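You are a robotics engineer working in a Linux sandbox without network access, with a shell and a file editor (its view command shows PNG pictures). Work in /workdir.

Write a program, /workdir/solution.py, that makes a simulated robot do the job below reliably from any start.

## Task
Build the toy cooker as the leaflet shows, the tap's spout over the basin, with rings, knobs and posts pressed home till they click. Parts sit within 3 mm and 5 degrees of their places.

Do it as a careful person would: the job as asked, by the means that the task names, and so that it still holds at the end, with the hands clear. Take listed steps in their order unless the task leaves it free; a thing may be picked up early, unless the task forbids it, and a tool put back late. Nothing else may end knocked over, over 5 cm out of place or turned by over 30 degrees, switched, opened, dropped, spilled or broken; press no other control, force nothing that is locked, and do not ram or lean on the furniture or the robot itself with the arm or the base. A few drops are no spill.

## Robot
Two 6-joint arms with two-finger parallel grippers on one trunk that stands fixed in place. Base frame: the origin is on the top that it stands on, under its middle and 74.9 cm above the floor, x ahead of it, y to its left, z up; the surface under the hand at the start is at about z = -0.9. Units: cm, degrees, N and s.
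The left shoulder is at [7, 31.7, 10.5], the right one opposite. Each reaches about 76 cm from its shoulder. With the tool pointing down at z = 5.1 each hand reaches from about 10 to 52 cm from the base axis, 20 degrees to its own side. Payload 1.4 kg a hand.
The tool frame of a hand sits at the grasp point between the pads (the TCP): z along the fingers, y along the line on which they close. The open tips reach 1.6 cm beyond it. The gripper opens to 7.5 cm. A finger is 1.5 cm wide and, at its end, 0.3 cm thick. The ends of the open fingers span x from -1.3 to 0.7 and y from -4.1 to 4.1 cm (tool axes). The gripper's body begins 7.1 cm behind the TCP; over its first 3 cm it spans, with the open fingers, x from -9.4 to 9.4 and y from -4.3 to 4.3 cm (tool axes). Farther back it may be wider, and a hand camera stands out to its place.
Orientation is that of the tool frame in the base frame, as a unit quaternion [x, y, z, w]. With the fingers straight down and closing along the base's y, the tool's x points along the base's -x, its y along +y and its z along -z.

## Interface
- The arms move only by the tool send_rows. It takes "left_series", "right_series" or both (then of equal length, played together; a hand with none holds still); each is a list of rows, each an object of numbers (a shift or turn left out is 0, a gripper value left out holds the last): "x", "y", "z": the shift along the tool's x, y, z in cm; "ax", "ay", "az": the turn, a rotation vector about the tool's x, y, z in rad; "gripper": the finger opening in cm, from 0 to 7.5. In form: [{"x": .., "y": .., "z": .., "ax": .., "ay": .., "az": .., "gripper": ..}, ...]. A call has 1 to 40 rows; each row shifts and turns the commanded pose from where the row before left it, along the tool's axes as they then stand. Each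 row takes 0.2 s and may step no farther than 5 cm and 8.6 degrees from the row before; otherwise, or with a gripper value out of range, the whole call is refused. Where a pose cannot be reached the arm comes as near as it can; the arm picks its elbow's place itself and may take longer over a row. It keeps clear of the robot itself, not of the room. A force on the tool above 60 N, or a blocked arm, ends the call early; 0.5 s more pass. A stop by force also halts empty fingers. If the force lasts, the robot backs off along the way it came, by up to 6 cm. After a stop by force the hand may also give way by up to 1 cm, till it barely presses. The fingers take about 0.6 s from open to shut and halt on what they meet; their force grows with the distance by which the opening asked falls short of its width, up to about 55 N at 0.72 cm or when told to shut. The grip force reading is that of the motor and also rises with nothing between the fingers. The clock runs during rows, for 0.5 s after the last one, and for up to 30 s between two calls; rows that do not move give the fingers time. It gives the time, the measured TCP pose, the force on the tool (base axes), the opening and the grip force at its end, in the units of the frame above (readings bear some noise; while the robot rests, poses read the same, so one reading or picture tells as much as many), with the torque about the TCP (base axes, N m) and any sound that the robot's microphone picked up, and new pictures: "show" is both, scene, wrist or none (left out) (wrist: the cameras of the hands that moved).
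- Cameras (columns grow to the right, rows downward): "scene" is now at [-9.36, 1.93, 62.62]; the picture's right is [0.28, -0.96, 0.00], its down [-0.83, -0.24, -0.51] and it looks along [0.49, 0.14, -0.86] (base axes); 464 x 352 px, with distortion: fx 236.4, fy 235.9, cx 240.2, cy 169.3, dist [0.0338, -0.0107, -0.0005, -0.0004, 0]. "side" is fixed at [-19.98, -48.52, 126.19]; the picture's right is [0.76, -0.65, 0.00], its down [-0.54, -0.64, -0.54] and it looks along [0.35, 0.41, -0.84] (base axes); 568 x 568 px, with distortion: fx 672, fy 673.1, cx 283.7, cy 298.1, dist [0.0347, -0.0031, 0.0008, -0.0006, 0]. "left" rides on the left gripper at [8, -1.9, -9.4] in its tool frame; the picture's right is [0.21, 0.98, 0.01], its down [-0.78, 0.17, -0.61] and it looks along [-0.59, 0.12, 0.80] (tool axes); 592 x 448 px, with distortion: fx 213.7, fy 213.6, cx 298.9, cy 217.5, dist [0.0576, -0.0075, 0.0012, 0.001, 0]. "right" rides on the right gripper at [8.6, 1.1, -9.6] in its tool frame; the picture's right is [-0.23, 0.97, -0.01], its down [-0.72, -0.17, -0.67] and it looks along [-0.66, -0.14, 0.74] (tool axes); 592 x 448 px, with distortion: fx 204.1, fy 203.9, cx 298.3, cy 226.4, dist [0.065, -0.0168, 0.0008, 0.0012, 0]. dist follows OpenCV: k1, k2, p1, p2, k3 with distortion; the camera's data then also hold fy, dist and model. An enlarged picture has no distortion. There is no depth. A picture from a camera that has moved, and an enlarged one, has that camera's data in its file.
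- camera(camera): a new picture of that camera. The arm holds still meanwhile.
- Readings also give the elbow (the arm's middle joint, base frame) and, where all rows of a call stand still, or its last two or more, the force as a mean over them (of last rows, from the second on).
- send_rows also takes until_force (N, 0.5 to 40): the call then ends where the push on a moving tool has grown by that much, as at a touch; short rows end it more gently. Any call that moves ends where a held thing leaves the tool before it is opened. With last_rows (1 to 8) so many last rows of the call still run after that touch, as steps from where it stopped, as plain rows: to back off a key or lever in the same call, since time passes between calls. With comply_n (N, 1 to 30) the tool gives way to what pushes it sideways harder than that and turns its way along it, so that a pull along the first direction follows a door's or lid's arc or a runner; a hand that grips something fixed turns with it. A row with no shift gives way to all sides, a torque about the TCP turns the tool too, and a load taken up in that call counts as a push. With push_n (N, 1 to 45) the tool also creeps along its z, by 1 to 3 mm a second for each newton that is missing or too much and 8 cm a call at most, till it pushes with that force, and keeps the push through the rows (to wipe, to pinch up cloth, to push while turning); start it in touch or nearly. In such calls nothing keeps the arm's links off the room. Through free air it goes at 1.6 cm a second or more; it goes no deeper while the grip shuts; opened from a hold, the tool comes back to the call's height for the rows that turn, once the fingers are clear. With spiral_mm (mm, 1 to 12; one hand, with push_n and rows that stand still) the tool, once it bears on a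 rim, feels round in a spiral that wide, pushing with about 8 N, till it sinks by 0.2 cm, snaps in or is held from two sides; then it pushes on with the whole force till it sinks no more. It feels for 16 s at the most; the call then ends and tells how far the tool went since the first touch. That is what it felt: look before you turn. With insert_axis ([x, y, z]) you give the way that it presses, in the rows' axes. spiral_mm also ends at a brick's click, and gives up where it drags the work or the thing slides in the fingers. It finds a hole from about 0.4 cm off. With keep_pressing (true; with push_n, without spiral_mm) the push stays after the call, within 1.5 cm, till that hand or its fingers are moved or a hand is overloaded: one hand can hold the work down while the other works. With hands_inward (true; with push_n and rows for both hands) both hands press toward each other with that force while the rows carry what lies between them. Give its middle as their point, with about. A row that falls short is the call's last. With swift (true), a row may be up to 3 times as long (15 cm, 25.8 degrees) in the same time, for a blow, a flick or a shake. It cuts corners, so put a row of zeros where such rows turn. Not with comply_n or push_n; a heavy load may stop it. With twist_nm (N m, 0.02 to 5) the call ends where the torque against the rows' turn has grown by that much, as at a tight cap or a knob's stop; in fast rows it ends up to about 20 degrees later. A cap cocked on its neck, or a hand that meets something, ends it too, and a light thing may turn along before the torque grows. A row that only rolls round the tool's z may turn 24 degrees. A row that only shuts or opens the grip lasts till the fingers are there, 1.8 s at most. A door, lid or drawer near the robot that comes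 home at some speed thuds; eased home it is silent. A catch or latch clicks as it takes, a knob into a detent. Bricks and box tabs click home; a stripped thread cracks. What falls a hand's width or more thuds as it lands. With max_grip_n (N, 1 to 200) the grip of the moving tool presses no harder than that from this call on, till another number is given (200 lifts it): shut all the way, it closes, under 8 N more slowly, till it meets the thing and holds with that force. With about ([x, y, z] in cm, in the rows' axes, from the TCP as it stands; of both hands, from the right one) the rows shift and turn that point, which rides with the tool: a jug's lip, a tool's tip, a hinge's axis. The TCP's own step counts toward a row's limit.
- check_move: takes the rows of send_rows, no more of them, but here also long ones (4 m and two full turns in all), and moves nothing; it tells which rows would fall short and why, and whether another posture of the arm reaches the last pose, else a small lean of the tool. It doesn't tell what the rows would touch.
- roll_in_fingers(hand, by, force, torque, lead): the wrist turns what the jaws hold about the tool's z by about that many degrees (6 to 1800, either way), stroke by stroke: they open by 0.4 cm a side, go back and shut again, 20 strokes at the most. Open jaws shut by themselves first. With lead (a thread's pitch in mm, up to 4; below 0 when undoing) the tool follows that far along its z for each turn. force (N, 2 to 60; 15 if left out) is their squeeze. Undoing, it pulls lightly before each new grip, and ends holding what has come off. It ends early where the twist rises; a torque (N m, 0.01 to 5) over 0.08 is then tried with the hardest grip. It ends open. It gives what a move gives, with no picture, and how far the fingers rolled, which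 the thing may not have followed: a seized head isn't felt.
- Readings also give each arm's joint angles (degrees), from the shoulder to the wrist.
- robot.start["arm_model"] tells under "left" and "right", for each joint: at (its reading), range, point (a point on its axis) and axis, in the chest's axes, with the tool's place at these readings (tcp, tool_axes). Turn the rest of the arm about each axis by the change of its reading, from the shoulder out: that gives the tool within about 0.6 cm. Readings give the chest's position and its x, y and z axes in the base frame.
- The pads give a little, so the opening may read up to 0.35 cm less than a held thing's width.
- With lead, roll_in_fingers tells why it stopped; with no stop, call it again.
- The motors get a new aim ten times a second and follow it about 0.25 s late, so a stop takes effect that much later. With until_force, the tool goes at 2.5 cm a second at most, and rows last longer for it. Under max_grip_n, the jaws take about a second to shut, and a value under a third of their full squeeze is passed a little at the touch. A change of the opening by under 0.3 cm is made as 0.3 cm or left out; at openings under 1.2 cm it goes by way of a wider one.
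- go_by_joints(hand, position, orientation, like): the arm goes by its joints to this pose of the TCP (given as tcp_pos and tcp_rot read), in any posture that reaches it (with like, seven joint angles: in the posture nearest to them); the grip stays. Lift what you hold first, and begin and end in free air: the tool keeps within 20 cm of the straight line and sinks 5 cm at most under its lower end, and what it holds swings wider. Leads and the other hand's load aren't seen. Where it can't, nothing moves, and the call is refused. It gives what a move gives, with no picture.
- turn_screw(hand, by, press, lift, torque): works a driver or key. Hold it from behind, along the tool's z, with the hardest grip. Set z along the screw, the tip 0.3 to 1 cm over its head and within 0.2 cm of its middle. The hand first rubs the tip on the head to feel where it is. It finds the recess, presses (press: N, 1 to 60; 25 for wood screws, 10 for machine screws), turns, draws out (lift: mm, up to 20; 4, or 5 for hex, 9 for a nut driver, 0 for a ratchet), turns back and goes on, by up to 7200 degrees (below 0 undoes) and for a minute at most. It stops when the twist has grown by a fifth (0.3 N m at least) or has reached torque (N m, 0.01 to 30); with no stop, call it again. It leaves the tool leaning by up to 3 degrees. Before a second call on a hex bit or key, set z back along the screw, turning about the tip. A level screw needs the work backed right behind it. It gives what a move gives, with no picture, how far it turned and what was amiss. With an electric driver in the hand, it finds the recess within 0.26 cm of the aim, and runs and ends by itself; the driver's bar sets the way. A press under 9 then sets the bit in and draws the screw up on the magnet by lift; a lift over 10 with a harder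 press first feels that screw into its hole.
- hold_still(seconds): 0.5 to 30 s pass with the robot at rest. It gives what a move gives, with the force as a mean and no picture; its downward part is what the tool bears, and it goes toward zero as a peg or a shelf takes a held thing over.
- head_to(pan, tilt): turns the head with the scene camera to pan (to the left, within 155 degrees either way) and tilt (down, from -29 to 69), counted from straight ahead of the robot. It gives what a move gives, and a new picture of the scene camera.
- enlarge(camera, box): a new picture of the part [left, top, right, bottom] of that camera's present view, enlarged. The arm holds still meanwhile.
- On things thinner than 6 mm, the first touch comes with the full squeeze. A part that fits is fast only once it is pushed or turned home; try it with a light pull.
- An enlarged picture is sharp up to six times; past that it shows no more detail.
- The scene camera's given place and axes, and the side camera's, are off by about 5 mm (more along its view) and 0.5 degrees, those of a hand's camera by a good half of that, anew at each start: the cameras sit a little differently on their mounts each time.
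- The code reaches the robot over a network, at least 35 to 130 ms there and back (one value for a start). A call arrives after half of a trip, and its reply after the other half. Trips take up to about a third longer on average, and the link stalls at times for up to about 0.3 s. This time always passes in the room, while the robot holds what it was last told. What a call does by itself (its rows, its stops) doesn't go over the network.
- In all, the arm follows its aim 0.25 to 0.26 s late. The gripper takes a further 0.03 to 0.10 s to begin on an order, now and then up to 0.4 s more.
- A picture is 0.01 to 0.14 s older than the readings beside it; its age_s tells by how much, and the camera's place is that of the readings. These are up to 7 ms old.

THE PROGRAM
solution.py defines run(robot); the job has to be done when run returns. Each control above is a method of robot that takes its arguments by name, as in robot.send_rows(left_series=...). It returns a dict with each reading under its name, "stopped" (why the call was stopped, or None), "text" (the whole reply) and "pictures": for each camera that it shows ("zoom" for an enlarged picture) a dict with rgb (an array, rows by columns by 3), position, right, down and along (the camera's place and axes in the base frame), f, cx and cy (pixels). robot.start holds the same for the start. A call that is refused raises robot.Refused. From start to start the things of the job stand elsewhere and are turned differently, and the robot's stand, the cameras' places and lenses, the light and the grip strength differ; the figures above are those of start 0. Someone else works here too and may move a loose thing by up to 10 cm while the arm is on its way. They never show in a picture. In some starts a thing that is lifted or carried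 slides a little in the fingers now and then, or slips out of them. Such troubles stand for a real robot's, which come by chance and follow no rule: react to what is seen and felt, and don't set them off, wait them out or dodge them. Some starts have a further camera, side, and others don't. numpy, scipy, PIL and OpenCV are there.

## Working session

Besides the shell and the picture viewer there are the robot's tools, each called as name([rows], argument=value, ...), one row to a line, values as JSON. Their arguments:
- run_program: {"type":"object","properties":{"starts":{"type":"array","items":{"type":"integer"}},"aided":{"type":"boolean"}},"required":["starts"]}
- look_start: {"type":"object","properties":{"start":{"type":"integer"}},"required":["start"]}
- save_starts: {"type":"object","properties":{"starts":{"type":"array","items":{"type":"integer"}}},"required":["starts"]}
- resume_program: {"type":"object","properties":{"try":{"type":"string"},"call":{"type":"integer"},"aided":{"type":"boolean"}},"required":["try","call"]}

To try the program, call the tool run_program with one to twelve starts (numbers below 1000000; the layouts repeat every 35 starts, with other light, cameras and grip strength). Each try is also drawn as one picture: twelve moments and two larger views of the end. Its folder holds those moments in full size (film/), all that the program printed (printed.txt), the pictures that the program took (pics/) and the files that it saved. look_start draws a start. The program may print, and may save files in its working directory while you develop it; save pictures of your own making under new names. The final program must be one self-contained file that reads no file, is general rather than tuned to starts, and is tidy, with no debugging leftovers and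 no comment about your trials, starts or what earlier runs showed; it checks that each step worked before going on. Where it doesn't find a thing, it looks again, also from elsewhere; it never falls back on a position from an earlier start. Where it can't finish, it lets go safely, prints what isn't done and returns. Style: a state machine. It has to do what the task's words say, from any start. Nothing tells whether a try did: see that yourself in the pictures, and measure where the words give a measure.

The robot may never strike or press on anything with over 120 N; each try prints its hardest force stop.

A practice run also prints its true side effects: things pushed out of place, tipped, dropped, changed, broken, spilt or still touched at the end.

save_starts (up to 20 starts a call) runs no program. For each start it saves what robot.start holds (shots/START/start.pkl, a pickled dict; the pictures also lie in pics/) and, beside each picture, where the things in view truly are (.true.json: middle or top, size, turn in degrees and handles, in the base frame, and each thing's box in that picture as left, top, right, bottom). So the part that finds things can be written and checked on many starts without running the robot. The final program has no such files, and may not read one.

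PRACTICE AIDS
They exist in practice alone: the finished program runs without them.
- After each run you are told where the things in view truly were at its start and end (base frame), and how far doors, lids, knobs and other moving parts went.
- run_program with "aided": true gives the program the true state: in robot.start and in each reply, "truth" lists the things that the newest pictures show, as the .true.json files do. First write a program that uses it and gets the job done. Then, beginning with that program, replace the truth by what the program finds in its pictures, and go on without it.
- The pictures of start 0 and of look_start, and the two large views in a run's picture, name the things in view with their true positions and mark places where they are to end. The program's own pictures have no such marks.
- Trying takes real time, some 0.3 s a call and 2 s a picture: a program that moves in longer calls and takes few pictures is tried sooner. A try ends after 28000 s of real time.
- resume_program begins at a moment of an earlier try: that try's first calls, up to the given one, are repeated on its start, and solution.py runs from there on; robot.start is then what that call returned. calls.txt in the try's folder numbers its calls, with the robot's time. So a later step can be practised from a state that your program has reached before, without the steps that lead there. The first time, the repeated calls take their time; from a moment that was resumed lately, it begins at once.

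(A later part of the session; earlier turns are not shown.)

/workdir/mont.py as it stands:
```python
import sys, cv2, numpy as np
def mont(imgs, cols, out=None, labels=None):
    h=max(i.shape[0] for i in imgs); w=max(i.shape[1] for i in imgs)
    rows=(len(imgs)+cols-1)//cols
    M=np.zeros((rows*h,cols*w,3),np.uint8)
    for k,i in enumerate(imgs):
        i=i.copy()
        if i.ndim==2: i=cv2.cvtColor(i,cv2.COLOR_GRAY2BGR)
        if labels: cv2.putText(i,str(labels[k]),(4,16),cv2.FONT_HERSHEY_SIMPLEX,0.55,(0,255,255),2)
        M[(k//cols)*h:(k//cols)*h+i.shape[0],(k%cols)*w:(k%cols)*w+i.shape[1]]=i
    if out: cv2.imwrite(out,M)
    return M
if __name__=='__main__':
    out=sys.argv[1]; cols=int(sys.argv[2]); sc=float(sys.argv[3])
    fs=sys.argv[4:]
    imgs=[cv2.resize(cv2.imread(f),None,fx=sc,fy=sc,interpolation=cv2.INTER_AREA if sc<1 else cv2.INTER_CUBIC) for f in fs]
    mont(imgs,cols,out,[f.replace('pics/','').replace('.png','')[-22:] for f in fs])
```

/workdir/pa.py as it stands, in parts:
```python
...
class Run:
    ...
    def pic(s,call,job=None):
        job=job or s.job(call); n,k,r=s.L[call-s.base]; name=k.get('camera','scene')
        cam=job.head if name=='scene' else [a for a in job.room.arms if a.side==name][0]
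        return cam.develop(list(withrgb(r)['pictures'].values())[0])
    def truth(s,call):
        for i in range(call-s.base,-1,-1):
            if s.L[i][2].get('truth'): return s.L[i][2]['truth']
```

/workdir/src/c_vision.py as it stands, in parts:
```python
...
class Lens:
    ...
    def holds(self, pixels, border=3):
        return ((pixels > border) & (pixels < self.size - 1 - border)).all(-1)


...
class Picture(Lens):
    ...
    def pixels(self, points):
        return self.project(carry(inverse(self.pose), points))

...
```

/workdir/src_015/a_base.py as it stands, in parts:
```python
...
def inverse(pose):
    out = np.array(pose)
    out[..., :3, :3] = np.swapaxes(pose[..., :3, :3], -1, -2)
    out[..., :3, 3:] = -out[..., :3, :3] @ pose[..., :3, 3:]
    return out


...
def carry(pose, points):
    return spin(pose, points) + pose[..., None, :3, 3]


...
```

View /workdir/v/a.png

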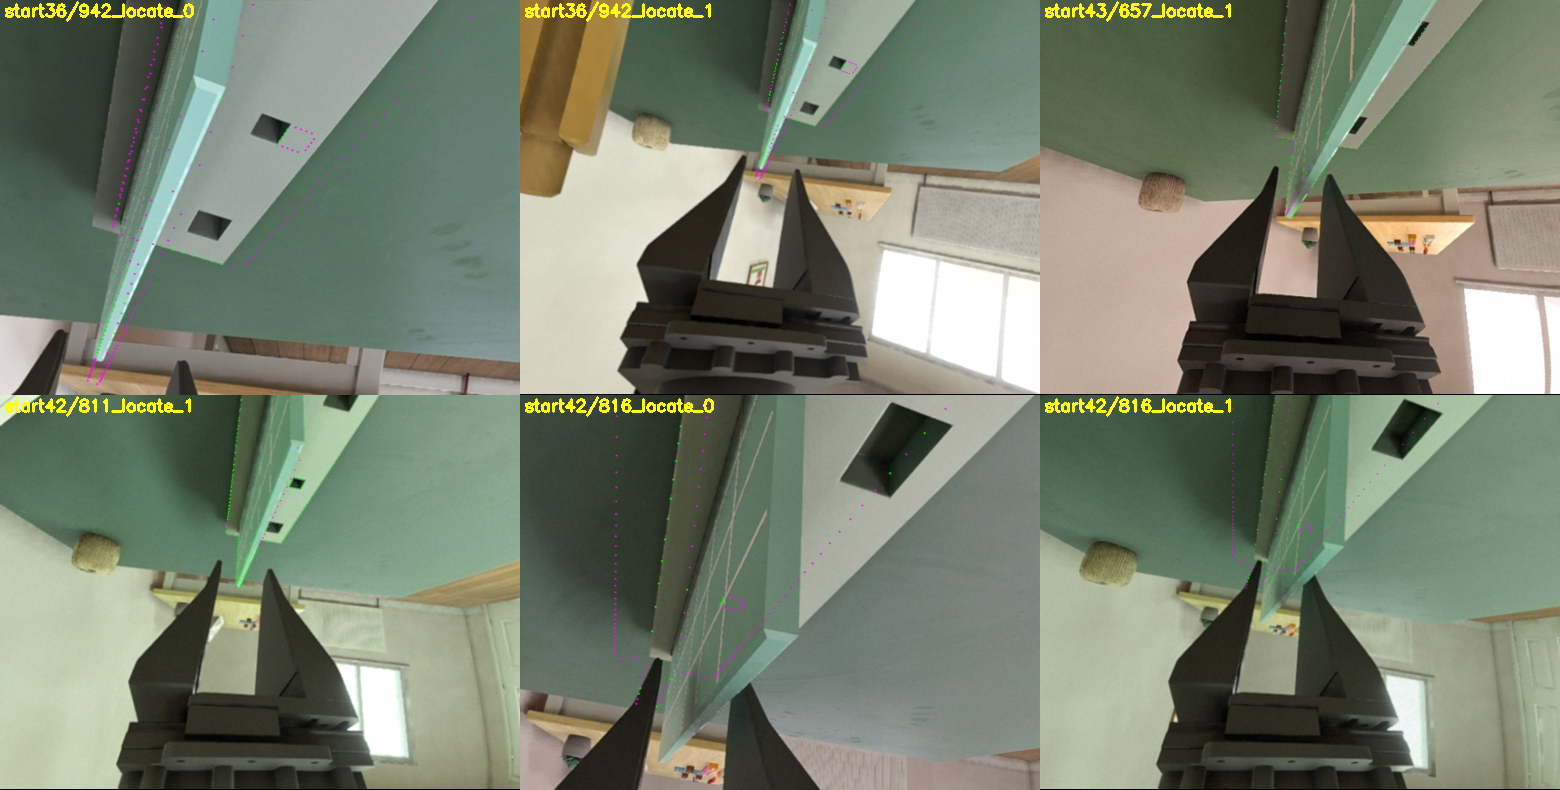

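```bash
cd /workdir && ./nt 016_start41 | grep -v FOUND | head -60; ./nt 016_start41 746 790 | grep -v 'enter\|lower'
```

```text
[65 24] chi [0. 1. 0. 1. 28. 1. 0. 0. 5. 1. 1. 1. 1. 2. 10. 1. 1. 1. 2. 5. 4. 1. 1. 1.] L 27.992599831858307 -0.4301683646711865
[135 48] CHOSE basin 0.9 right 0 home tilt 0
[204 53] SEATED basin 0.02 0.00 0.3 False
[213 57] CHOSE tap 13.7 left 76 table tilt 55
[244 58] CHOSE tap 6.4 left 7 home tilt 58
[314 66] SEATED tap 0.02 -0.09 0.3 False
[323 68] CHOSE ring 2.2 right 0 home tilt 0
[365 70] SEATED ring 0.02 0.03 0.4 True
[370 70] confirm red knob 0.00
[397 76] CHOSE ring 2.4 right 7 home tilt 10
[443 78] SEATED ring 0.02 0.01 0.3 True
[448 79] confirm red knob 0.00
[473 85] CHOSE red knob 2.0 left 1 home tilt 8
[516 88] SEATED red knob 0.02 -0.02 1.0 True
[520 88] CHOSE red knob 1.9 right 0 home tilt 0
[521 90] TROUBLE no free way for the right arm
[523 90] CHOSE red knob 2.0 right 1 home tilt 8
[524 92] TROUBLE no free way for the right arm
[526 93] CHOSE red knob 2.1 right 7 home tilt 10
[527 95] TROUBLE no free way for the right arm
[529 95] CHOSE red knob 2.3 right 2 home tilt 16
[571 99] SEATED red knob 0.02 -0.02 0.9 True
[575 99] CHOSE blue knob 2.2 left 1 home tilt 8
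[616 102] SEATED blue knob 0.02 0.03 1.0 True
[619 102] CHOSE post 1.2 left 10 home tilt 30
[675 106] SEATED post 0.00 -0.07 0.4 True
[678 106] CHOSE post 2.4 right 16 home tilt 48
[727 109] SEATED post 0.07 -0.09 2.4 True
[730 110] CHOSE board 3.3 right 142 home tilt 55
[791 114] SEATED board 0.09 0.44 0.4 False
[793 114] STOPPED stopped in row 8 (right hand): the held thing left the tool; the commanded pose is now the measured one
[793 114] TROUBLE stopped in row 8 (right hand): the held thing left the tool; the commanded pose is now the measured one
[802 115] TROUBLE the board is not to be found
[803 115] TROUBLE the board is not to be found
[804 115] TROUBLE the board is not to be found
[805 115] TROUBLE the board is not to be found
[806 115] TROUBLE the board is not to be found
[807 115] TROUBLE the board is not to be found
[808 116] TROUBLE the board is not to be found
[753 111] measure q 0.82 0.80 n 91 249 blk [0.14 0.08 -0.14 -0.06 -0.02 -0.4 ] part [-0. -0.13 -0.31 -4.01 0.94 0.07]
[757 112] measure q 0.79 0.88 n 110 246 blk [-0.12 0.06 -0.02 -0. -0. 0. ] part [-0.01 -0.03 -0.12 -0.36 -0.26 -0. ]
[786 113] measure q 0.73 0.88 n 83 157 blk [-0.07 -0.09 0.04 0.04 0.09 0.41] part [-0.12 -0.06 0.16 -0.58 -0.15 -0.04]
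```

View /workdir/runs/016_start41/film.png

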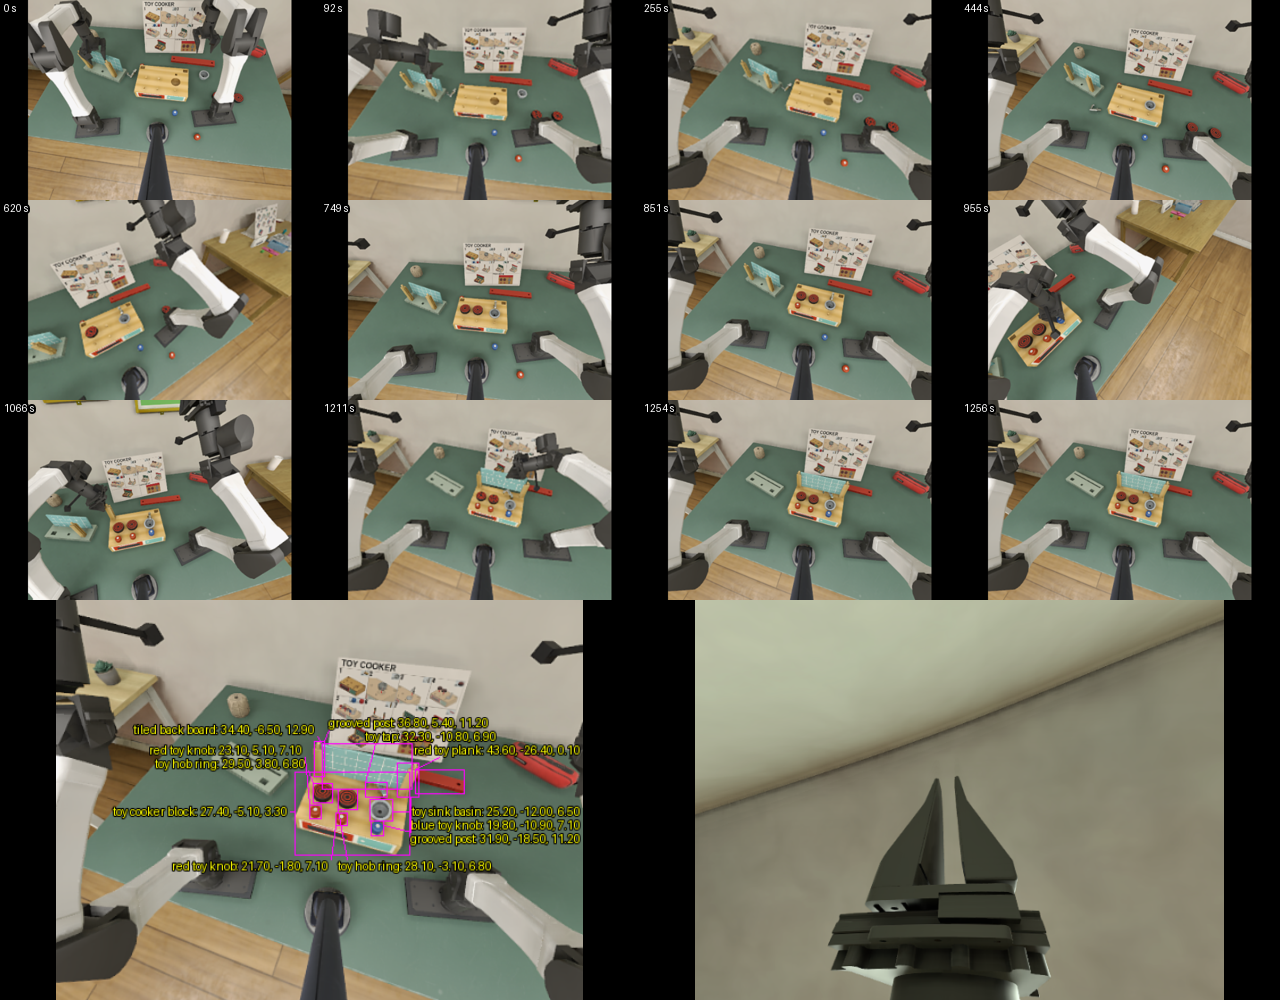

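```bash
cd /workdir && ./py <<'E'
from fd import *
R=Run('016_start41')
for c in (757,786,790,791,800,801):
    print(c,R.L[c][0],[(t['name'][4:12],t['centre'],t['yaw']) for t in R.truth(c) if any(k in t['name'] for k in('board','tap','basin','block'))])
for c in range(787,800): n,k,r=R.L[c]; print(c,n,r.get('right_tcp_pos'),r.get('right_grip_width'),r.get('right_contact_force'),r.get('heard'))
E
./nt 016_start41 758 786 | cut -c1-100 | tail -24
```

```text
757 enlarge [('cooker b', [27.4, -5.1, 3.3], -102.0), ('sink bas', [25.0, -11.9, 6.9], -65.0), ('tap', [26.8, -13.1, 8.8], -102.0), ('d back b', [34.6, -6.8, 22.9], 78.0)]
786 enlarge [('cooker b', [27.4, -5.1, 3.3], -102.0), ('sink bas', [25.2, -12.0, 6.5], -66.0), ('tap', [32.2, -10.8, 6.9], 20.0), ('d back b', [34.4, -6.5, 13.0], 78.0)]
790 enlarge [('cooker b', [27.4, -5.1, 3.3], -102.0), ('sink bas', [25.2, -12.0, 6.5], -66.0), ('tap', [32.2, -10.8, 6.9], 21.0), ('d back b', [34.4, -6.5, 12.9], 78.0)]
791 enlarge [('cooker b', [27.4, -5.1, 3.3], -102.0), ('sink bas', [25.2, -12.0, 6.5], -66.0), ('tap', [32.2, -10.8, 6.9], 21.0), ('d back b', [34.4, -6.5, 12.9], 78.0)]
800 send_rows [('cooker b', [27.4, -5.1, 3.3], -102.0), ('sink bas', [25.2, -12.0, 6.5], -66.0), ('tap', [32.3, -10.8, 6.9], 21.0), ('d back b', [34.4, -6.5, 12.9], 78.0)]
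801 send_rows [('cooker b', [27.4, -5.1, 3.3], -102.0), ('sink bas', [25.2, -12.0, 6.5], -66.0), ('tap', [32.3, -10.8, 6.9], 21.0), ('d back b', [34.4, -6.5, 12.9], 78.0)]
787 send_rows [33.34, -8.63, 18.72] 1.77 [-0.3, 0.2, -0.7] None
788 send_rows [32.8, -12.25, 20.18] 1.77 [-0.9, 1.3, -0.5] None
789 camera None None None None
790 enlarge None None None None
791 enlarge None None None None
792 send_rows [32.8, -12.24, 20.37] 0.54 [-1.3, 0.9, -0.3] None
793 send_rows [34.62, -6.93, 22.55] 0.0 [0.5, -0.1, -0.3] None
794 send_rows [34.69, -7.03, 22.56] 0.0 [-0.7, -1.1, 0.2] None
795 send_rows [34.65, -6.98, 22.56] 0.0 [-0.8, -0.3, -0.8] None
796 send_rows [34.66, -6.99, 22.56] 1.19 [-1.0, -0.7, -0.1] None
797 send_rows [33.99, -8.73, 26.06] 1.19 [-5.0, -1.1, -5.3] None
798 send_rows [34.8, -8.34, 30.42] 1.19 [-1.0, 0.2, -2.5] None
799 go_by_joints [34.8, -8.34, 30.41] 1.19 [-0.9, 0.0, -2.2] None
[760 112] enter [-0.12 0.08 0.28 0.26 0.19 -0.18] -0.53 [-2.8 2.1 -3. ]
[761 112] enter [-0.06 0.1 0.28 0.3 0.09 -0.24] -0.46 [1.9 0.2 -0.5]
[762 112] enter [0.01 0.01 0.18 0.15 -0.05 -0.2 ] -0.49 [0.1 -0.1 0.6]
[763 112] enter [0.08 0.02 0.11 -0.01 -0.27 0.17] -0.40 [3.3 1.1 1.7]
[764 112] enter [0.02 -0.04 -0.02 -0.02 -0.06 0.04] -0.44 [0.5 0.3 -1. ]
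[765 112] enter [-0.01 -0.03 -0.19 -0.16 -0.08 0.06] -0.31 [1.9 0.7 0.3]
[766 112] enter [0.02 0.03 -0.53 -0.12 -0.05 0.17] -0.36 [3.4 -2.1 3.2]
[766 112] lower [-0.08 -0.03 10.35 -0.12 -0.05 0.34] -0.36 [3.4 -2.1 3.2]
[767 112] lower [-0.05 -0.07 9.51 -0.17 -0.26 0.18] -0.41 [2.2 -0.1 0. ]
[768 112] lower [-0.11 -0.08 8.72 -0.13 -0.1 0.08] -0.39 [0.6 -0.6 -0.4]
[769 112] lower [-0.11 -0.07 8. 0.04 -0.02 0.16] -0.31 [0.1 0.7 -0.3]
[770 112] lower [-0.14 -0.04 7.12 0.13 0.16 0.22] -0.38 [1.1 -0.1 -0.4]
[771 112] lower [-0.13 -0.06 6.32 0.03 0.09 0.22] -0.38 [1.4 -0.3 0. ]
[772 112] lower [-0.11 0. 5.59 0.05 0.16 0.36] -0.31 [-1.6 -0.2 -1.5]
[773 112] lower [-0.06 -0.03 4.7 -0.38 -0.28 0.23] -0.42 [1.7 0.2 0.5]
[774 112] lower [-0.09 -0.03 4.24 -0.38 -0.27 0.15] -0.08 [1. 0.1 -0.5]
[775 112] lower [-0.1 -0.02 3.46 -0.3 -0.27 0.2 ] -0.06 [-0.7 0.3 -0.1]
[776 112] lower [-0.13 -0.01 2.66 0.32 0.09 0.18] -0.04 [0.4 -0.1 1.5]
[777 112] lower [-0.1 -0.08 1.85 0.14 -0.04 0.13] -0.06 [0.1 -0.1 -0.1]
[778 112] lower [-0.08 -0.13 1.63 -0.1 -0.18 0.08] 0.01 [3.7 0.3 2.8]
[779 112] lower [-0.02 -0.05 1.59 -0.18 -0.29 0.2 ] 0.27 [0. -0.8 1.6]
[780 112] lower [-0.02 -0.02 1.56 -0.14 -0.29 0.22] 0.54 [-0.8 -1.9 3.8]
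[781 112] lower [0. -0.06 1.54 -0.38 -0.44 0.22] 0.81 [-0.2 -2.4 6.2]
[786 113] measure q 0.73 0.88 n 83 157 blk [-0.07 -0.09 0.04 0.04 0.09 0.41] part [-0.12 -0.06 0.16 
```

```bash
cd /workdir && ./nt 016_start61 | grep -v 'FOUND [pbr]' | head -30;  grep 'locate tap' runs/016_start61/notes.txt | cut -c1-80 | head -12; ./nt 016_start65 | grep -v 'FOUND [pbr]\|haul' | head -40; grep 'locate tap' runs/016_start65/notes.txt | cut -c1-80 | head -6
```

```text
[38 10] TROUBLE the right hand's camera cannot be brought to see the block
[67 20] TROUBLE the right hand's camera cannot be brought to see the block
[96 31] TROUBLE the right hand's camera cannot be brought to see the block
[152 52] chi [0. 0. 0. 0. 0. 0. 0. 1. 1. 0. 1. 1. 1. 0. 1. 1. 1. 0. 1. 0. 1. 1. 1. 0.] L 26.94172740809223 -0.07512857026942713
[176 63] FOUND tap [16.19 14.37] 0.48 [-1. 0. -0.05]
[189 68] CHOSE basin 1.0 right 1 home tilt 8
[232 71] SEATED basin 0.03 -0.01 0.2 False
[236 74] CHOSE tap 10.6 right 50 socket tilt 57
[286 80] CHOSE tap 3.6 right 190 socket tilt 0
[357 87] CHOSE tap 0.2 right 182 home tilt 0
[361 88] TROUBLE the tap is not where it was
[373 89] CHOSE tap 0.4 right 183 home tilt 12
[377 90] TROUBLE the tap is not where it was
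[390 92] CHOSE tap 1.0 right 184 home tilt 24
[394 93] TROUBLE the tap is not where it was
[406 94] CHOSE tap 1.7 right 182 home tilt 0
[410 95] TROUBLE the tap is not where it was
[423 96] CHOSE tap 1.9 right 183 home tilt 12
[427 97] TROUBLE the tap is not where it was
[440 98] CHOSE tap 1.9 right 185 home tilt 36
[444 99] TROUBLE the tap is not where it was
[456 100] CHOSE tap 2.5 right 184 home tilt 24
[460 101] TROUBLE the tap is not where it was
[474 103] CHOSE tap 3.2 right 182 home tilt 0
[478 104] TROUBLE the tap is not where it was
[239 75] locate tap q 0.56 c 0.87 [-0.31  0.12 -0.09  0.    0.   -0.05]
[243 75] locate tap q 0.57 c 0.71 [ 0.03  0.03  0.05 -0.    0.    0.85]
[290 80] locate tap q 0.48 c 0.48 [-0.    0.07  0.01  0.18 -0.81 -0.01]
[294 81] locate tap q 0.51 c 0.48 [ 0.03  0.02  0.    0.04 -0.15  0.02]
[361 88] locate tap q 0.14 c 0.35 [-0.19 -0.   -0.05  0.17  0.02 -0.01]
[361 88] locate tap q 0.16 c 0.64 [-0.17  1.5  -0.01 -1.25 -0.27  0.02]
[377 90] locate tap q 0.10 c 0.57 [-0.05  0.75 -0.03 -0.44 -0.12 -0.04]
[377 90] locate tap q 0.10 c 0.58 [-0.06  0.86 -0.05 -0.18 -0.04 -0.05]
[394 92] locate tap q 0.22 c 0.44 [-0.34 -0.08  0.    0.12  0.03 -0.07]
[394 93] locate tap q 0.25 c 0.45 [-0.36  0.06  0.16 -5.88 -1.19 -0.13]
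[410 94] locate tap q 0.09 c 0.32 [-0.08 -0.06 -0.06  0.1   0.01 -0.06]
[410 95] locate tap q 0.16 c 0.56 [-0.15  1.33 -0.06  0.5   0.1  -0.05]
[70 26] chi [0. 0. 1. 1. 1. 0. 2. 1. 1. 0. 1. 2. 1. 1. 3. 3. 4. 53. 4. 2. 4. 1. 23. 3.] L 29.122310298497137 -0.8111735994677322
[104 43] FOUND tap [75.42 72.8 ] 0.40 [0. 0.79 0.62]
[106 98] STAND [-4. 0.] -45 3.0801602684868055 0 ['red knob']
[129 102] confirm block 0.15
[131 102] confirm tap 0.16
[140 107] FOUND tap [36.38 64.68] 0.39 [1. -0. -0.05]
[140 107] STAND [2.74 -3.35] -48 0.08016026848680513 0 []
[169 108] drag [-0.17 -1.21 5.92] [0.04 -0.17 -0.65 -0.11 -0.41 4.96] 4.56 [0.3 0.6 0.6]
[177 109] drag [0.08 -0.94 1.46] [-0.02 -0.21 -0.89 -0.12 1.04 5.6 ] 4.56 [0.1 0.2 0. ]
[186 113] CHOSE basin 1.0 left 1 home tilt 8
[230 116] SEATED basin 0.04 -0.02 0.5 False
[237 116] CHOSE tap 3.0 left 96 home tilt 52
[240 117] TROUBLE the tap is not where it was
[265 125] FOUND tap [36.39 64.09] 0.48 [1. -0. -0.05]
[267 125] CHOSE tap 3.0 left 97 home tilt 48
[270 126] TROUBLE the tap is not where it was
[325 148] FOUND tap [35.66 67.19] 0.65 [-1. 0. -0.05]
[327 151] CHOSE tap 6.8 left 53 socket tilt 45
[334 152] TROUBLE the tap is not where it was
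[366 163] FOUND tap [35.55 67.05] 0.44 [-1. 0. -0.05]
[368 167] CHOSE tap 8.2 left 52 socket tilt 48
[371 167] TROUBLE the tap is not where it was
[411 184] FOUND tap [35.48 67.24] 0.47 [-1. -0. -0.05]
[413 187] CHOSE tap 8.4 left 53 socket tilt 45
[419 188] TROUBLE the tap is not where it was
[444 196] FOUND tap [35.65 67.1 ] 0.39 [-1. -0. -0.05]
[446 199] CHOSE tap 8.5 left 51 socket tilt 52
[449 200] TROUBLE the tap is not where it was
[483 211] FOUND tap [76.95 73.63] 0.39 [-0. 0.79 0.62]
[485 212] TROUBLE the tap is out of reach
[489 212] TROUBLE the tap is out of reach
[240 117] locate tap q 0.31 c 0.55 [ 0.02 -0.35  0.07 -0.    0.    0.08]
[240 117] locate tap q 0.18 c 0.60 [ 0.8  -0.18  0.09 -0.   -0.   -0.28]
[270 125] locate tap q 0.31 c 0.56 [ 0.05  0.09  0.06  0.    0.   -0.27]
[270 126] locate tap q 0.31 c 0.56 [ 0.05  0.09  0.06  0.   -0.   -0.28]
[330 151] locate tap q 0.37 c 0.42 [-0.08 -0.23  0.16 -0.    0.   -0.25]
[330 151] locate tap q 0.38 c 0.44 [-0.34 -0.28  0.21 -0.   -0.   -0.35]
```

```bash
cd /workdir && ./py <<'E'
from fd import *
for s,keys in ((41,('tap','basin')),(61,('tap',)),(65,('tap',))):
  R=Run('016_start%d'%s); last={}
  for c,(n,k,r) in enumerate(R.L):
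    for t in r.get('truth') or []:
        if any(k in t['name'] for k in keys):
            v=np.r_[t['centre'],t['yaw']/30]
            if t['name'] not in last or abs(v-last[t['name']]).max()>.25: print(s,c,t['name'][4:],t['centre'],t['yaw'],t['size']); last[t['name']]=v
E
./nt 016_start41 150 205 | grep -v 'enter' | cut -c1-110
```

```text
41 0 sink basin [31.5, -30.6, 0.6] -109.0 [5.8, 5.8, 2.7]
41 0 tap [38.2, 13.2, 0.2] -35.0 [1.9, 4.8, 6.6]
41 148 sink basin [31.6, -30.6, 2.3] -109.0 [5.8, 5.8, 2.7]
41 149 sink basin [31.6, -30.6, 4.3] -109.0 [5.8, 5.8, 2.7]
41 150 sink basin [25.4, -12.2, 10.5] -61.0 [5.8, 5.8, 2.7]
41 154 sink basin [25.3, -12.1, 8.4] -61.0 [5.8, 5.8, 2.7]
41 159 sink basin [25.3, -12.1, 8.1] -61.0 [5.8, 5.8, 2.7]
41 161 sink basin [25.3, -12.1, 7.7] -61.0 [5.8, 5.8, 2.7]
41 164 sink basin [25.3, -12.1, 7.3] -61.0 [5.8, 5.8, 2.7]
41 166 sink basin [25.3, -12.1, 6.8] -60.0 [5.8, 5.8, 2.7]
41 167 sink basin [25.3, -12.0, 5.9] -59.0 [5.8, 5.8, 2.7]
41 175 sink basin [25.3, -11.9, 8.1] -59.0 [5.8, 5.8, 2.7]
41 176 sink basin [25.3, -11.9, 9.1] -59.0 [5.8, 5.8, 2.7]
41 177 sink basin [25.1, -12.0, 8.4] -59.0 [5.8, 5.8, 2.7]
41 184 sink basin [25.3, -12.0, 8.1] -59.0 [5.8, 5.8, 2.7]
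41 186 sink basin [25.3, -12.0, 7.7] -59.0 [5.8, 5.8, 2.7]
41 189 sink basin [25.3, -11.9, 7.3] -59.0 [5.8, 5.8, 2.7]
41 190 sink basin [25.3, -12.1, 7.0] -59.0 [5.8, 5.8, 2.7]
41 191 sink basin [25.3, -12.1, 6.7] -59.0 [5.8, 5.8, 2.7]
41 192 sink basin [25.3, -12.0, 5.9] -59.0 [5.8, 5.8, 2.7]
41 199 sink basin [25.3, -12.0, 5.5] -59.0 [5.8, 5.8, 2.7]
41 224 tap [38.1, 13.0, 0.2] -44.0 [1.9, 4.8, 6.6]
41 225 tap [37.9, 13.1, 1.7] -48.0 [1.9, 4.8, 6.6]
41 226 tap [38.0, 13.1, 3.8] -47.0 [1.9, 4.8, 6.6]
41 227 tap [42.2, 10.7, 14.5] -31.0 [1.9, 4.8, 6.6]
41 228 tap [33.3, 16.0, 13.4] -20.0 [1.9, 4.8, 6.6]
41 229 tap [24.4, 18.4, 4.8] -89.0 [1.9, 4.8, 6.6]
41 230 tap [24.2, 18.4, 2.3] -95.0 [1.9, 4.8, 6.6]
41 231 tap [24.3, 18.4, 1.5] -92.0 [1.9, 4.8, 6.6]
41 232 tap [24.3, 18.4, 0.6] -102.0 [1.9, 4.8, 6.6]
41 233 tap [24.4, 18.4, 0.2] -100.0 [1.9, 4.8, 6.6]
41 236 tap [24.4, 18.4, 0.2] -89.0 [1.9, 4.8, 6.6]
41 254 tap [24.3, 18.2, 2.1] -95.0 [1.9, 4.8, 6.6]
41 255 tap [24.3, 18.2, 3.9] -96.0 [1.9, 4.8, 6.6]
41 256 tap [28.8, 8.4, 18.3] -45.0 [1.9, 4.8, 6.6]
41 257 tap [28.7, -12.1, 13.0] -101.0 [1.9, 4.8, 6.6]
41 261 tap [28.7, -12.3, 10.6] -101.0 [1.9, 4.8, 6.6]
41 267 tap [28.4, -12.7, 10.1] -102.0 [1.9, 4.8, 6.6]
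41 271 tap [28.5, -12.8, 9.8] -102.0 [1.9, 4.8, 6.6]
41 273 tap [28.6, -12.7, 9.5] -102.0 [1.9, 4.8, 6.6]
41 274 tap [28.5, -12.7, 9.2] -102.0 [1.9, 4.8, 6.6]
41 282 tap [28.3, -12.5, 9.8] -102.0 [1.9, 4.8, 6.6]
41 283 tap [28.3, -12.5, 10.7] -102.0 [1.9, 4.8, 6.6]
41 289 tap [28.6, -12.4, 10.3] -101.0 [1.9, 4.8, 6.6]
41 293 tap [28.4, -12.6, 10.0] -102.0 [1.9, 4.8, 6.6]
41 296 tap [28.5, -12.6, 9.7] -102.0 [1.9, 4.8, 6.6]
41 298 tap [28.5, -12.7, 9.2] -102.0 [1.9, 4.8, 6.6]
41 300 tap [28.5, -12.7, 8.8] -102.0 [1.9, 4.8, 6.6]
41 302 tap [28.5, -12.7, 8.3] -102.0 [1.9, 4.8, 6.6]
41 309 tap [28.5, -12.7, 7.7] -102.0 [1.9, 4.8, 6.6]
41 663 sink basin [25.2, -12.0, 6.0] -59.0 [5.8, 5.8, 2.7]
41 663 tap [27.0, -12.5, 7.7] -103.0 [1.9, 4.8, 6.6]
41 664 tap [26.8, -12.9, 7.9] -102.0 [1.9, 4.8, 6.6]
41 666 sink basin [25.1, -12.0, 6.3] -65.0 [5.8, 5.8, 2.7]
41 667 tap [26.8, -12.9, 8.2] -102.0 [1.9, 4.8, 6.6]
41 669 sink basin [25.1, -11.9, 6.6] -65.0 [5.8, 5.8, 2.7]
41 715 tap [26.8, -13.0, 8.5] -103.0 [1.9, 4.8, 6.6]
41 720 sink basin [25.0, -11.9, 6.9] -65.0 [5.8, 5.8, 2.7]
41 721 tap [26.8, -13.1, 8.8] -102.0 [1.9, 4.8, 6.6]
41 766 sink basin [25.2, -12.0, 6.5] -66.0 [5.8, 5.8, 2.7]
41 766 tap [32.2, -10.8, 6.9] 21.0 [1.9, 4.8, 6.6]
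61 0 tap [17.0, 14.2, 0.6] 162.0 [1.8, 4.6, 6.4]
61 249 tap [16.9, 14.1, 1.9] 176.0 [1.8, 4.6, 6.4]
61 250 tap [16.9, 14.1, 3.9] 175.0 [1.8, 4.6, 6.4]
61 251 tap [19.0, 19.9, 24.8] 71.0 [1.8, 4.6, 6.4]
61 252 tap [29.5, -4.9, 12.3] 162.0 [1.8, 4.6, 6.4]
61 253 tap [28.0, -17.5, 12.8] 103.0 [1.8, 4.6, 6.4]
61 257 tap [27.8, -17.5, 10.6] 102.0 [1.8, 4.6, 6.4]
61 264 tap [27.7, -17.5, 10.2] 102.0 [1.8, 4.6, 6.4]
61 266 tap [27.7, -17.5, 9.7] 102.0 [1.8, 4.6, 6.4]
61 269 tap [27.7, -17.5, 9.3] 102.0 [1.8, 4.6, 6.4]
61 270 tap [27.7, -17.5, 8.9] 102.0 [1.8, 4.6, 6.4]
61 272 tap [27.7, -17.5, 8.3] 102.0 [1.8, 4.6, 6.4]
61 279 tap [27.7, -17.5, 7.8] 102.0 [1.8, 4.6, 6.4]
61 298 tap [27.8, -17.5, 10.1] 102.0 [1.8, 4.6, 6.4]
61 299 tap [27.8, -17.5, 12.1] 102.0 [1.8, 4.6, 6.4]
61 300 tap [26.7, -19.2, 12.9] 13.0 [1.8, 4.6, 6.4]
61 304 tap [26.7, -19.3, 10.7] 12.0 [1.8, 4.6, 6.4]
61 305 tap [25.6, -20.6, 10.2] 14.0 [1.8, 4.6, 6.4]
61 310 tap [26.4, -17.5, 9.2] 12.0 [1.8, 4.6, 6.4]
61 328 tap [26.5, -17.3, 10.1] 12.0 [1.8, 4.6, 6.4]
61 329 tap [26.4, -17.5, 9.6] 12.0 [1.8, 4.6, 6.4]
61 334 tap [26.2, -16.6, 9.4] 12.0 [1.8, 4.6, 6.4]
61 335 tap [25.9, -15.8, 9.8] 12.0 [1.8, 4.6, 6.4]
61 337 tap [25.9, -15.7, 9.5] 11.0 [1.8, 4.6, 6.4]
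61 339 tap [26.0, -15.8, 9.2] 12.0 [1.8, 4.6, 6.4]
61 341 tap [25.8, -15.8, 8.8] 12.0 [1.8, 4.6, 6.4]
61 343 tap [25.9, -15.8, 8.3] 11.0 [1.8, 4.6, 6.4]
61 344 tap [26.0, -15.8, 8.0] 12.0 [1.8, 4.6, 6.4]
61 351 tap [26.0, -15.9, 7.1] 11.0 [1.8, 4.6, 6.4]
65 0 tap [36.8, 65.9, 1.6] 103.0 [1.9, 5.0, 6.9]
[153 49] measure q 0.84 0.74 n 377 253 blk [-0.03 0.06 -0.02 0.01 -0.05 0.09] part [0. 0. 0.04 0.06 0.24 -0. ]
[157 50] measure q 0.80 0.78 n 309 251 blk [0.01 -0. -0. 0.01 -0.06 -0.06] part [-0.01 0.02 -0.02 -0.02 0.11 -
[166 50] lower [0. 0.02 1.23 -0.12 0.14 0.19] 0.09 [-0.5 -0.7 -0.3]
[167 50] lower [0.15 0.09 0.36 -0.13 -0.36 -0.06] 0.03 [3.2 2.2 2.2]
[172 50] measure q 0.77 0.77 n 254 206 blk [-0.05 -0.02 0. -0.03 -0.02 0.02] part [-0.04 -0.12 0.01 -5.82 3.85
[182 51] measure q 0.81 0.74 n 512 318 blk [0.11 -0.05 -0. 0.04 -0.01 -0.14] part [-0.01 -0.06 0.03 -0.42 -0.2
[191 52] lower [-0.04 -0.02 1.21 -0.08 -0.07 0.01] 0.07 [0.7 -0.4 0.8]
[192 52] lower [0.02 -0.03 0.41 -0.08 -0.07 0.01] 0.07 [0.2 -1.4 -0.2]
[198 52] measure q 0.78 0.78 n 385 249 blk [-0.03 0.02 0. -0.01 -0. -0. ] part [-0.01 0.07 0.03 0.06 0.12 0.02
[204 53] measure q 0.82 0.83 n 469 356 blk [0.05 0.03 0.01 0. 0. -0. ] part [0.08 0.02 0.02 0.15 0.26 0.04]
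[204 53] SEATED basin 0.02 0.00 0.3 False
```

```bash
cd /workdir && ./nt 016_start41 640 675 | cut -c1-110; ./py <<'E'
from fd import *
R=Run('016_start41')
for c in range(658,672):
    n,k,r=R.L[c]
    print(c,r.get('time'),r.get('heard'),[(t['name'][4:9],t['centre'],t['yaw']) for t in R.truth(c) if any(k in t['name'] for k in('block','post','basin')) and t['centre'][1]<10])
E
```

```text
[640 104] measure q 0.91 0.90 n 166 300 blk [0.05 0.18 0.05 0.03 0.05 0.36] part [-0.1 -0.06 0.09 0.62 -0.11 -
[644 105] measure q 0.76 0.87 n 152 297 blk [-0.17 -0.08 -0.04 0.01 -0.04 -0.1 ] part [-0.06 -0.09 0.02 -0.01 
[645 105] enter [-0.3 0. 0.73 -0.62 0.44 -0.14] -0.22 [0.5 -0.1 -2.1]
[646 105] enter [-0.16 0.08 0.74 0.12 -0.03 0.23] -0.14 [3.7 -1.5 0.6]
[647 105] enter [-0.05 0.1 0.68 0.24 -0.07 0.33] -0.13 [2.6 -2.2 0.5]
[648 105] enter [0.03 -0.01 0.66 -0.02 -0.23 0.04] -0.08 [-2.6 0.9 -2.3]
[649 105] enter [0.01 -0.08 0.6 -0.1 -0.17 -0.01] 0.04 [-0.3 0.3 -1.2]
[650 105] enter [0.05 0.09 0.54 0.22 0.04 0.08] 0.16 [-0.6 0. 0. ]
[651 105] enter [-0.03 -0.1 0.21 -0.14 0.17 0.08] -0.10 [2.1 -1.5 0.9]
[652 105] enter [0. -0.08 0.2 -0.03 0.11 -0.24] -0.04 [-2.4 0.3 -1.3]
[653 105] enter [0. -0.01 0.2 0.13 0.1 -0.2 ] 0.03 [1.7 -2.7 1.8]
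[654 105] enter [0.01 0.02 -0.07 0.03 0.15 -0.2 ] -0.06 [1.1 -0.1 0.8]
[655 105] enter [0.04 -0.01 -0.47 -0.21 0.11 -0.04] -0.16 [1.9 -1.7 0.9]
[655 105] lower [0.04 -0.01 1.81 -0.21 0.11 -0.04] -0.16 [1.9 -1.7 0.9]
[656 105] lower [0.01 -0.01 1.07 -0.19 0.15 0.08] -0.10 [1.4 -1.2 0.3]
[657 105] lower [0.02 -0.01 0.28 0.33 -0.29 0.09] -0.09 [3.2 -1.8 1.9]
[658 105] lower [-0.02 -0.01 0.22 0.17 -0.15 0.1 ] 0.14 [-1.6 1.1 -1.5]
[659 105] lower [-0.01 0.01 0.17 0.16 -0.15 0.1 ] 0.39 [-0.9 1.2 1.8]
[660 105] lower [0.06 0.04 0.15 0.22 -0.29 0.1 ] 0.68 [1.2 -0.6 4.9]
[661 105] lower [0.05 0.04 0.12 0.21 -0.29 0.07] 0.95 [-2.1 2. 2.3]
[662 105] lower [0.02 0.05 0.11 0.28 -0.24 0.09] 1.24 [0.5 -0.5 6. ]
[663 105] lower [0.09 0.05 0.07 0.26 -0.28 0.08] 1.50 [0.7 -0.8 5.3]
[664 105] push 6 [2.4 0.4 8.2] [0.14, 0.21, -0.02] 0 2.1
[665 105] push 12 [0.1 0.3 11.8] [0.21, 0.31, -0.02] 0 3.4
[666 105] push 18 [-2.7 0.9 15. ] [0.12, 0.27, -0.01] 0 5.8
[667 105] HEARD snap
[667 105] push 24 [-1.4 0.1 23. ] [0.05, 0.17, -0.1] 1 10.4
[675 105] measure q 0.88 0.85 n 162 339 blk [0.1 0.08 0.04 0. 0.01 0.2 ] part [0.09 0.1 -0.03 0.13 0.13 0.6 ]
[675 106] SEATED post 0.00 -0.07 0.4 True
658 1044.0 None [('cooke', [27.4, -5.1, 3.3], -102.0), ('sink ', [25.3, -12.0, 5.5], -59.0), ('ved p', [36.8, 5.5, 11.3], -101.0)]
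659 1045.2 None [('cooke', [27.4, -5.1, 3.3], -102.0), ('sink ', [25.3, -12.0, 5.5], -59.0), ('ved p', [36.8, 5.5, 11.3], -101.0)]
660 1046.3 None [('cooke', [27.4, -5.1, 3.3], -102.0), ('sink ', [25.3, -12.0, 5.5], -59.0), ('ved p', [36.8, 5.5, 11.3], -101.0)]
661 1047.5 None [('cooke', [27.4, -5.1, 3.3], -102.0), ('sink ', [25.3, -12.0, 5.5], -59.0), ('ved p', [36.8, 5.5, 11.3], -101.0)]
662 1048.7 None [('cooke', [27.4, -5.1, 3.3], -102.0), ('sink ', [25.3, -12.0, 5.5], -59.0), ('ved p', [36.8, 5.5, 11.3], -101.0)]
663 1049.9 None [('cooke', [27.4, -5.1, 3.3], -102.0), ('sink ', [25.2, -12.0, 6.0], -59.0), ('ved p', [36.8, 5.4, 11.3], -101.0)]
664 1051.0 None [('cooke', [27.4, -5.1, 3.3], -102.0), ('sink ', [25.1, -12.0, 6.1], -62.0), ('ved p', [36.8, 5.4, 11.3], -101.0)]
665 1052.8 None [('cooke', [27.4, -5.1, 3.3], -102.0), ('sink ', [25.1, -12.0, 6.2], -64.0), ('ved p', [36.8, 5.4, 11.3], -101.0)]
666 1055.0 None [('cooke', [27.4, -5.1, 3.3], -102.0), ('sink ', [25.1, -12.0, 6.3], -65.0), ('ved p', [36.8, 5.4, 11.3], -101.0)]
667 1058.0 snap [('cooke', [27.4, -5.1, 3.3], -102.0), ('sink ', [25.1, -12.0, 6.5], -65.0), ('ved p', [36.8, 5.4, 11.2], -101.0)]
668 1060.3 None [('cooke', [27.4, -5.1, 3.3], -102.0), ('sink ', [25.1, -11.9, 6.5], -65.0), ('ved p', [36.8, 5.4, 11.2], -101.0)]
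669 1061.3 None [('cooke', [27.4, -5.1, 3.3], -102.0), ('sink ', [25.1, -11.9, 6.6], -65.0), ('ved p', [36.8, 5.4, 11.2], -101.0)]
670 1062.5 None [('cooke', [27.4, -5.1, 3.3], -102.0), ('sink ', [25.1, -11.9, 6.6], -65.0), ('ved p', [36.8, 5.4, 11.2], -101.0)]
671 1064.7 None [('cooke', [27.4, -5.1, 3.3], -102.0), ('sink ', [25.1, -11.9, 6.6], -65.0), ('ved p', [36.8, 5.4, 11.2], -101.0)]
```

```bash
cd /workdir && ./py <<'E'
from fd import *
from mont import mont
R=Run('016_start41'); ims=[];lab=[]
for c,(n,k,r) in enumerate(R.L):
    if r.get('pictures') and c in (613,614,615,616,617,673,674,675,676,695,696,697,698,699,725,726,727):
        p=R.pic(c); P=np.array([[26.5,-12.3,8.]]); u=p.pixels(P)[0]; z=carry(inverse(p.pose),P)[0,2]; w=12*p.focal[0]/z
        if p.holds(u,20) and w>100:
            k=380/w; M=np.array([[k,0,190-k*u[0]],[0,k,190-k*u[1]]]); ims.append(cv2.warpAffine(p.rgb[:,:,::-1],M,(380,380),flags=cv2.INTER_CUBIC)); lab.append(c)
mont(ims[:8],4,'/workdir/v/a.png',lab); print(lab)
E
```

```text
[613, 616, 697, 699, 725, 727]
```

View /workdir/v/a.png

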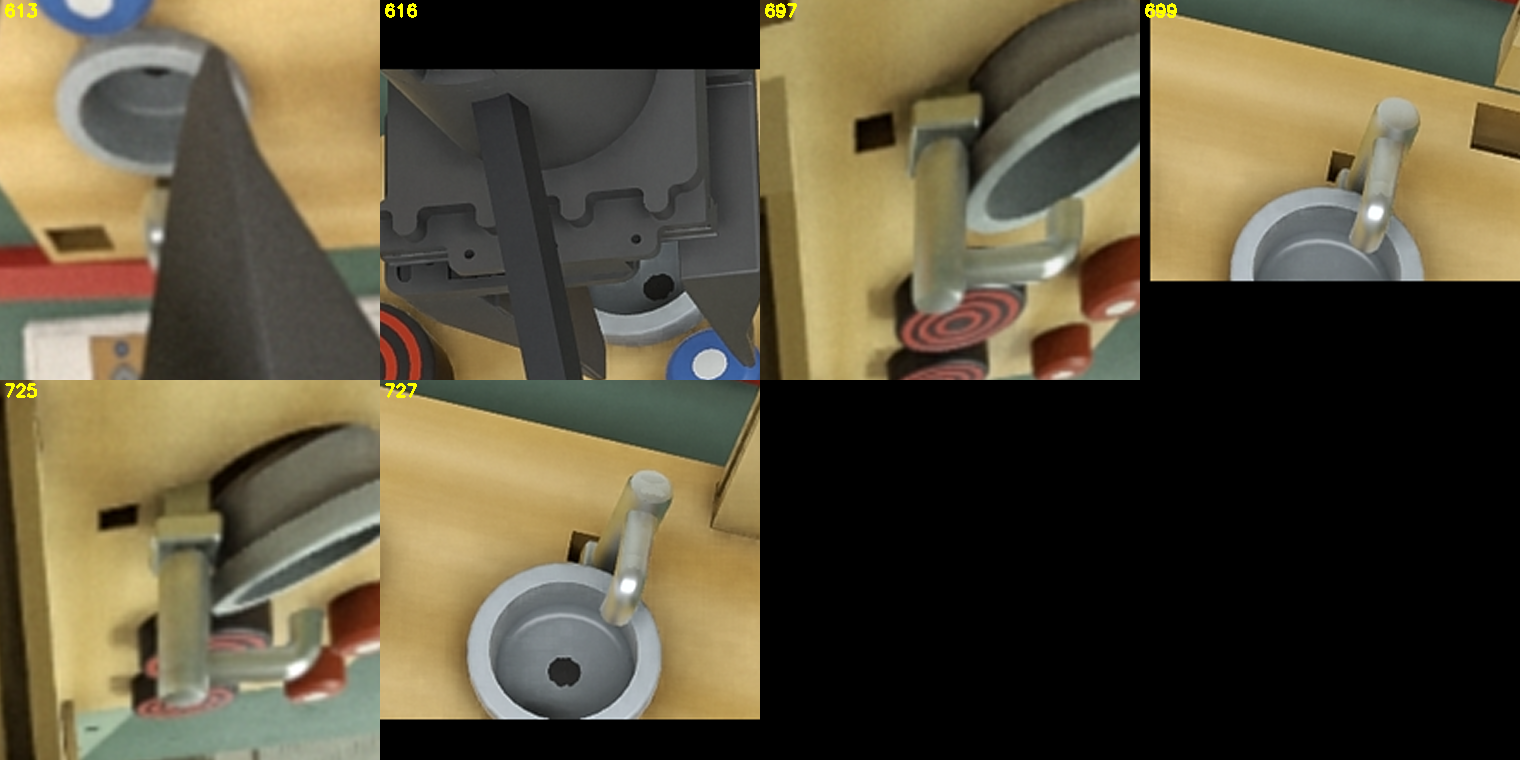

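```bash
cd /workdir && ./nt 016_start61 296 357 | grep -v 'enter\|lower' | cut -c1-140; ./py <<'E'
from fd import *
R=Run('016_start61')
for c in range(297,312):
    n,k,r=R.L[c]
    if n=='send_rows': print(c,r.get('time'),list(k)[0],r['right_tcp_pos'],r['right_grip_width'],r['right_finger_force'],r['left_tcp_pos'],r.get('heard'),[(t['centre'],t['yaw']) for t in R.truth(c) if 'tap' in t['name']])
E
./mm 4 390 runs/016_start61/ov/301_measure1_[12].jpg runs/016_start61/ov/306_measure1_[123].jpg  runs/016_start65/ov/{240,270,330}_locate_0.jpg
```

```text
[296 81] at grasp [-0.03 -0.01 -0.02 0.01 0.03 -0.11]
[297 81] width 1.3 1.32 [0. -0.02 0.04 0.01 0.03 -0.11]
[303 82] measure q 0.87 0.56 n 274 176 blk [-0.05 -0.03 0.02 0.02 0.02 -0.06] part [-0.01 0.03 -0.06 0.49 0.33 0.09]
[303 82] measure q 0.87 0.17 n 276 98 blk [-0.05 -0.03 0.02 0.02 0.02 -0.05] part [0.16 -0.92 1.19 -22.72 -4.91 -0.12]
[309 83] measure q 0.75 0.17 n 273 312 blk [0.12 0.12 0. 0.05 0.01 -0.2 ] part [0.03 0.5 -0.25 5.07 0.32 -0.12]
[309 84] measure q 0.89 0.15 n 301 100 blk [0.11 0.12 0. 0.04 -0.01 -0.18] part [0.26 -1.22 1.64 -16.74 -3.51 0.04]
[333 85] measure q 0.48 0.18 n 219 132 blk [-0.11 -0.07 0. -0.01 -0.01 0.21] part [-0.09 0.01 0.1 -0.9 0.23 -0.35]
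[333 85] measure q 0.72 0.26 n 229 83 blk [-0.11 -0.07 -0. -0.01 0. 0.21] part [0.21 -0.7 1.34 -36.91 -7.07 0.16]
[350 86] measure q 0.79 0.21 n 263 111 blk [0. -0.05 0.03 -0.09 0.06 -0.03] part [0.05 -0.02 0.1 -1.57 -0.1 0.07]
[350 87] measure q 0.73 0.15 n 259 220 blk [0. -0.05 0.03 -0.08 0.05 -0.03] part [-0.22 1.61 0.71 16.69 3.31 0.57]
[357 87] CHOSE tap 0.2 right 182 home tilt 0
297 626.4 right_series [26.38, -16.98, 10.25] 1.3 50.0 [27.34, 29.94, 61.22] None [([27.7, -17.5, 7.8], 102.0)]
298 628.6 right_series [26.37, -16.99, 12.49] 1.3 49.9 [27.34, 29.94, 61.22] None [([27.8, -17.5, 10.1], 102.0)]
299 630.2 right_series [26.37, -16.97, 14.56] 1.3 50.4 [27.34, 29.94, 61.22] None [([27.8, -17.5, 12.1], 102.0)]
300 635.6 right_series [26.44, -17.33, 15.54] 1.3 49.6 [27.34, 29.94, 61.22] None [([26.7, -19.2, 12.9], 13.0)]
304 638.7 right_series [26.39, -17.3, 13.33] 1.3 50.1 [27.34, 29.94, 61.21] None [([26.7, -19.3, 10.7], 12.0)]
305 644.0 left_series [25.48, -18.44, 12.69] 1.3 50.1 [22.23, -6.45, 21.63] None [([25.6, -20.6, 10.2], 14.0)]
310 652.0 right_series [26.14, -16.47, 11.96] 1.3 49.6 [19.91, -7.17, 20.98] None [([26.4, -17.5, 9.2], 12.0)]
311 653.2 right_series [26.1, -16.49, 11.81] 1.3 49.7 [19.91, -7.17, 20.98] None [([26.3, -17.5, 9.0], 12.0)]
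```

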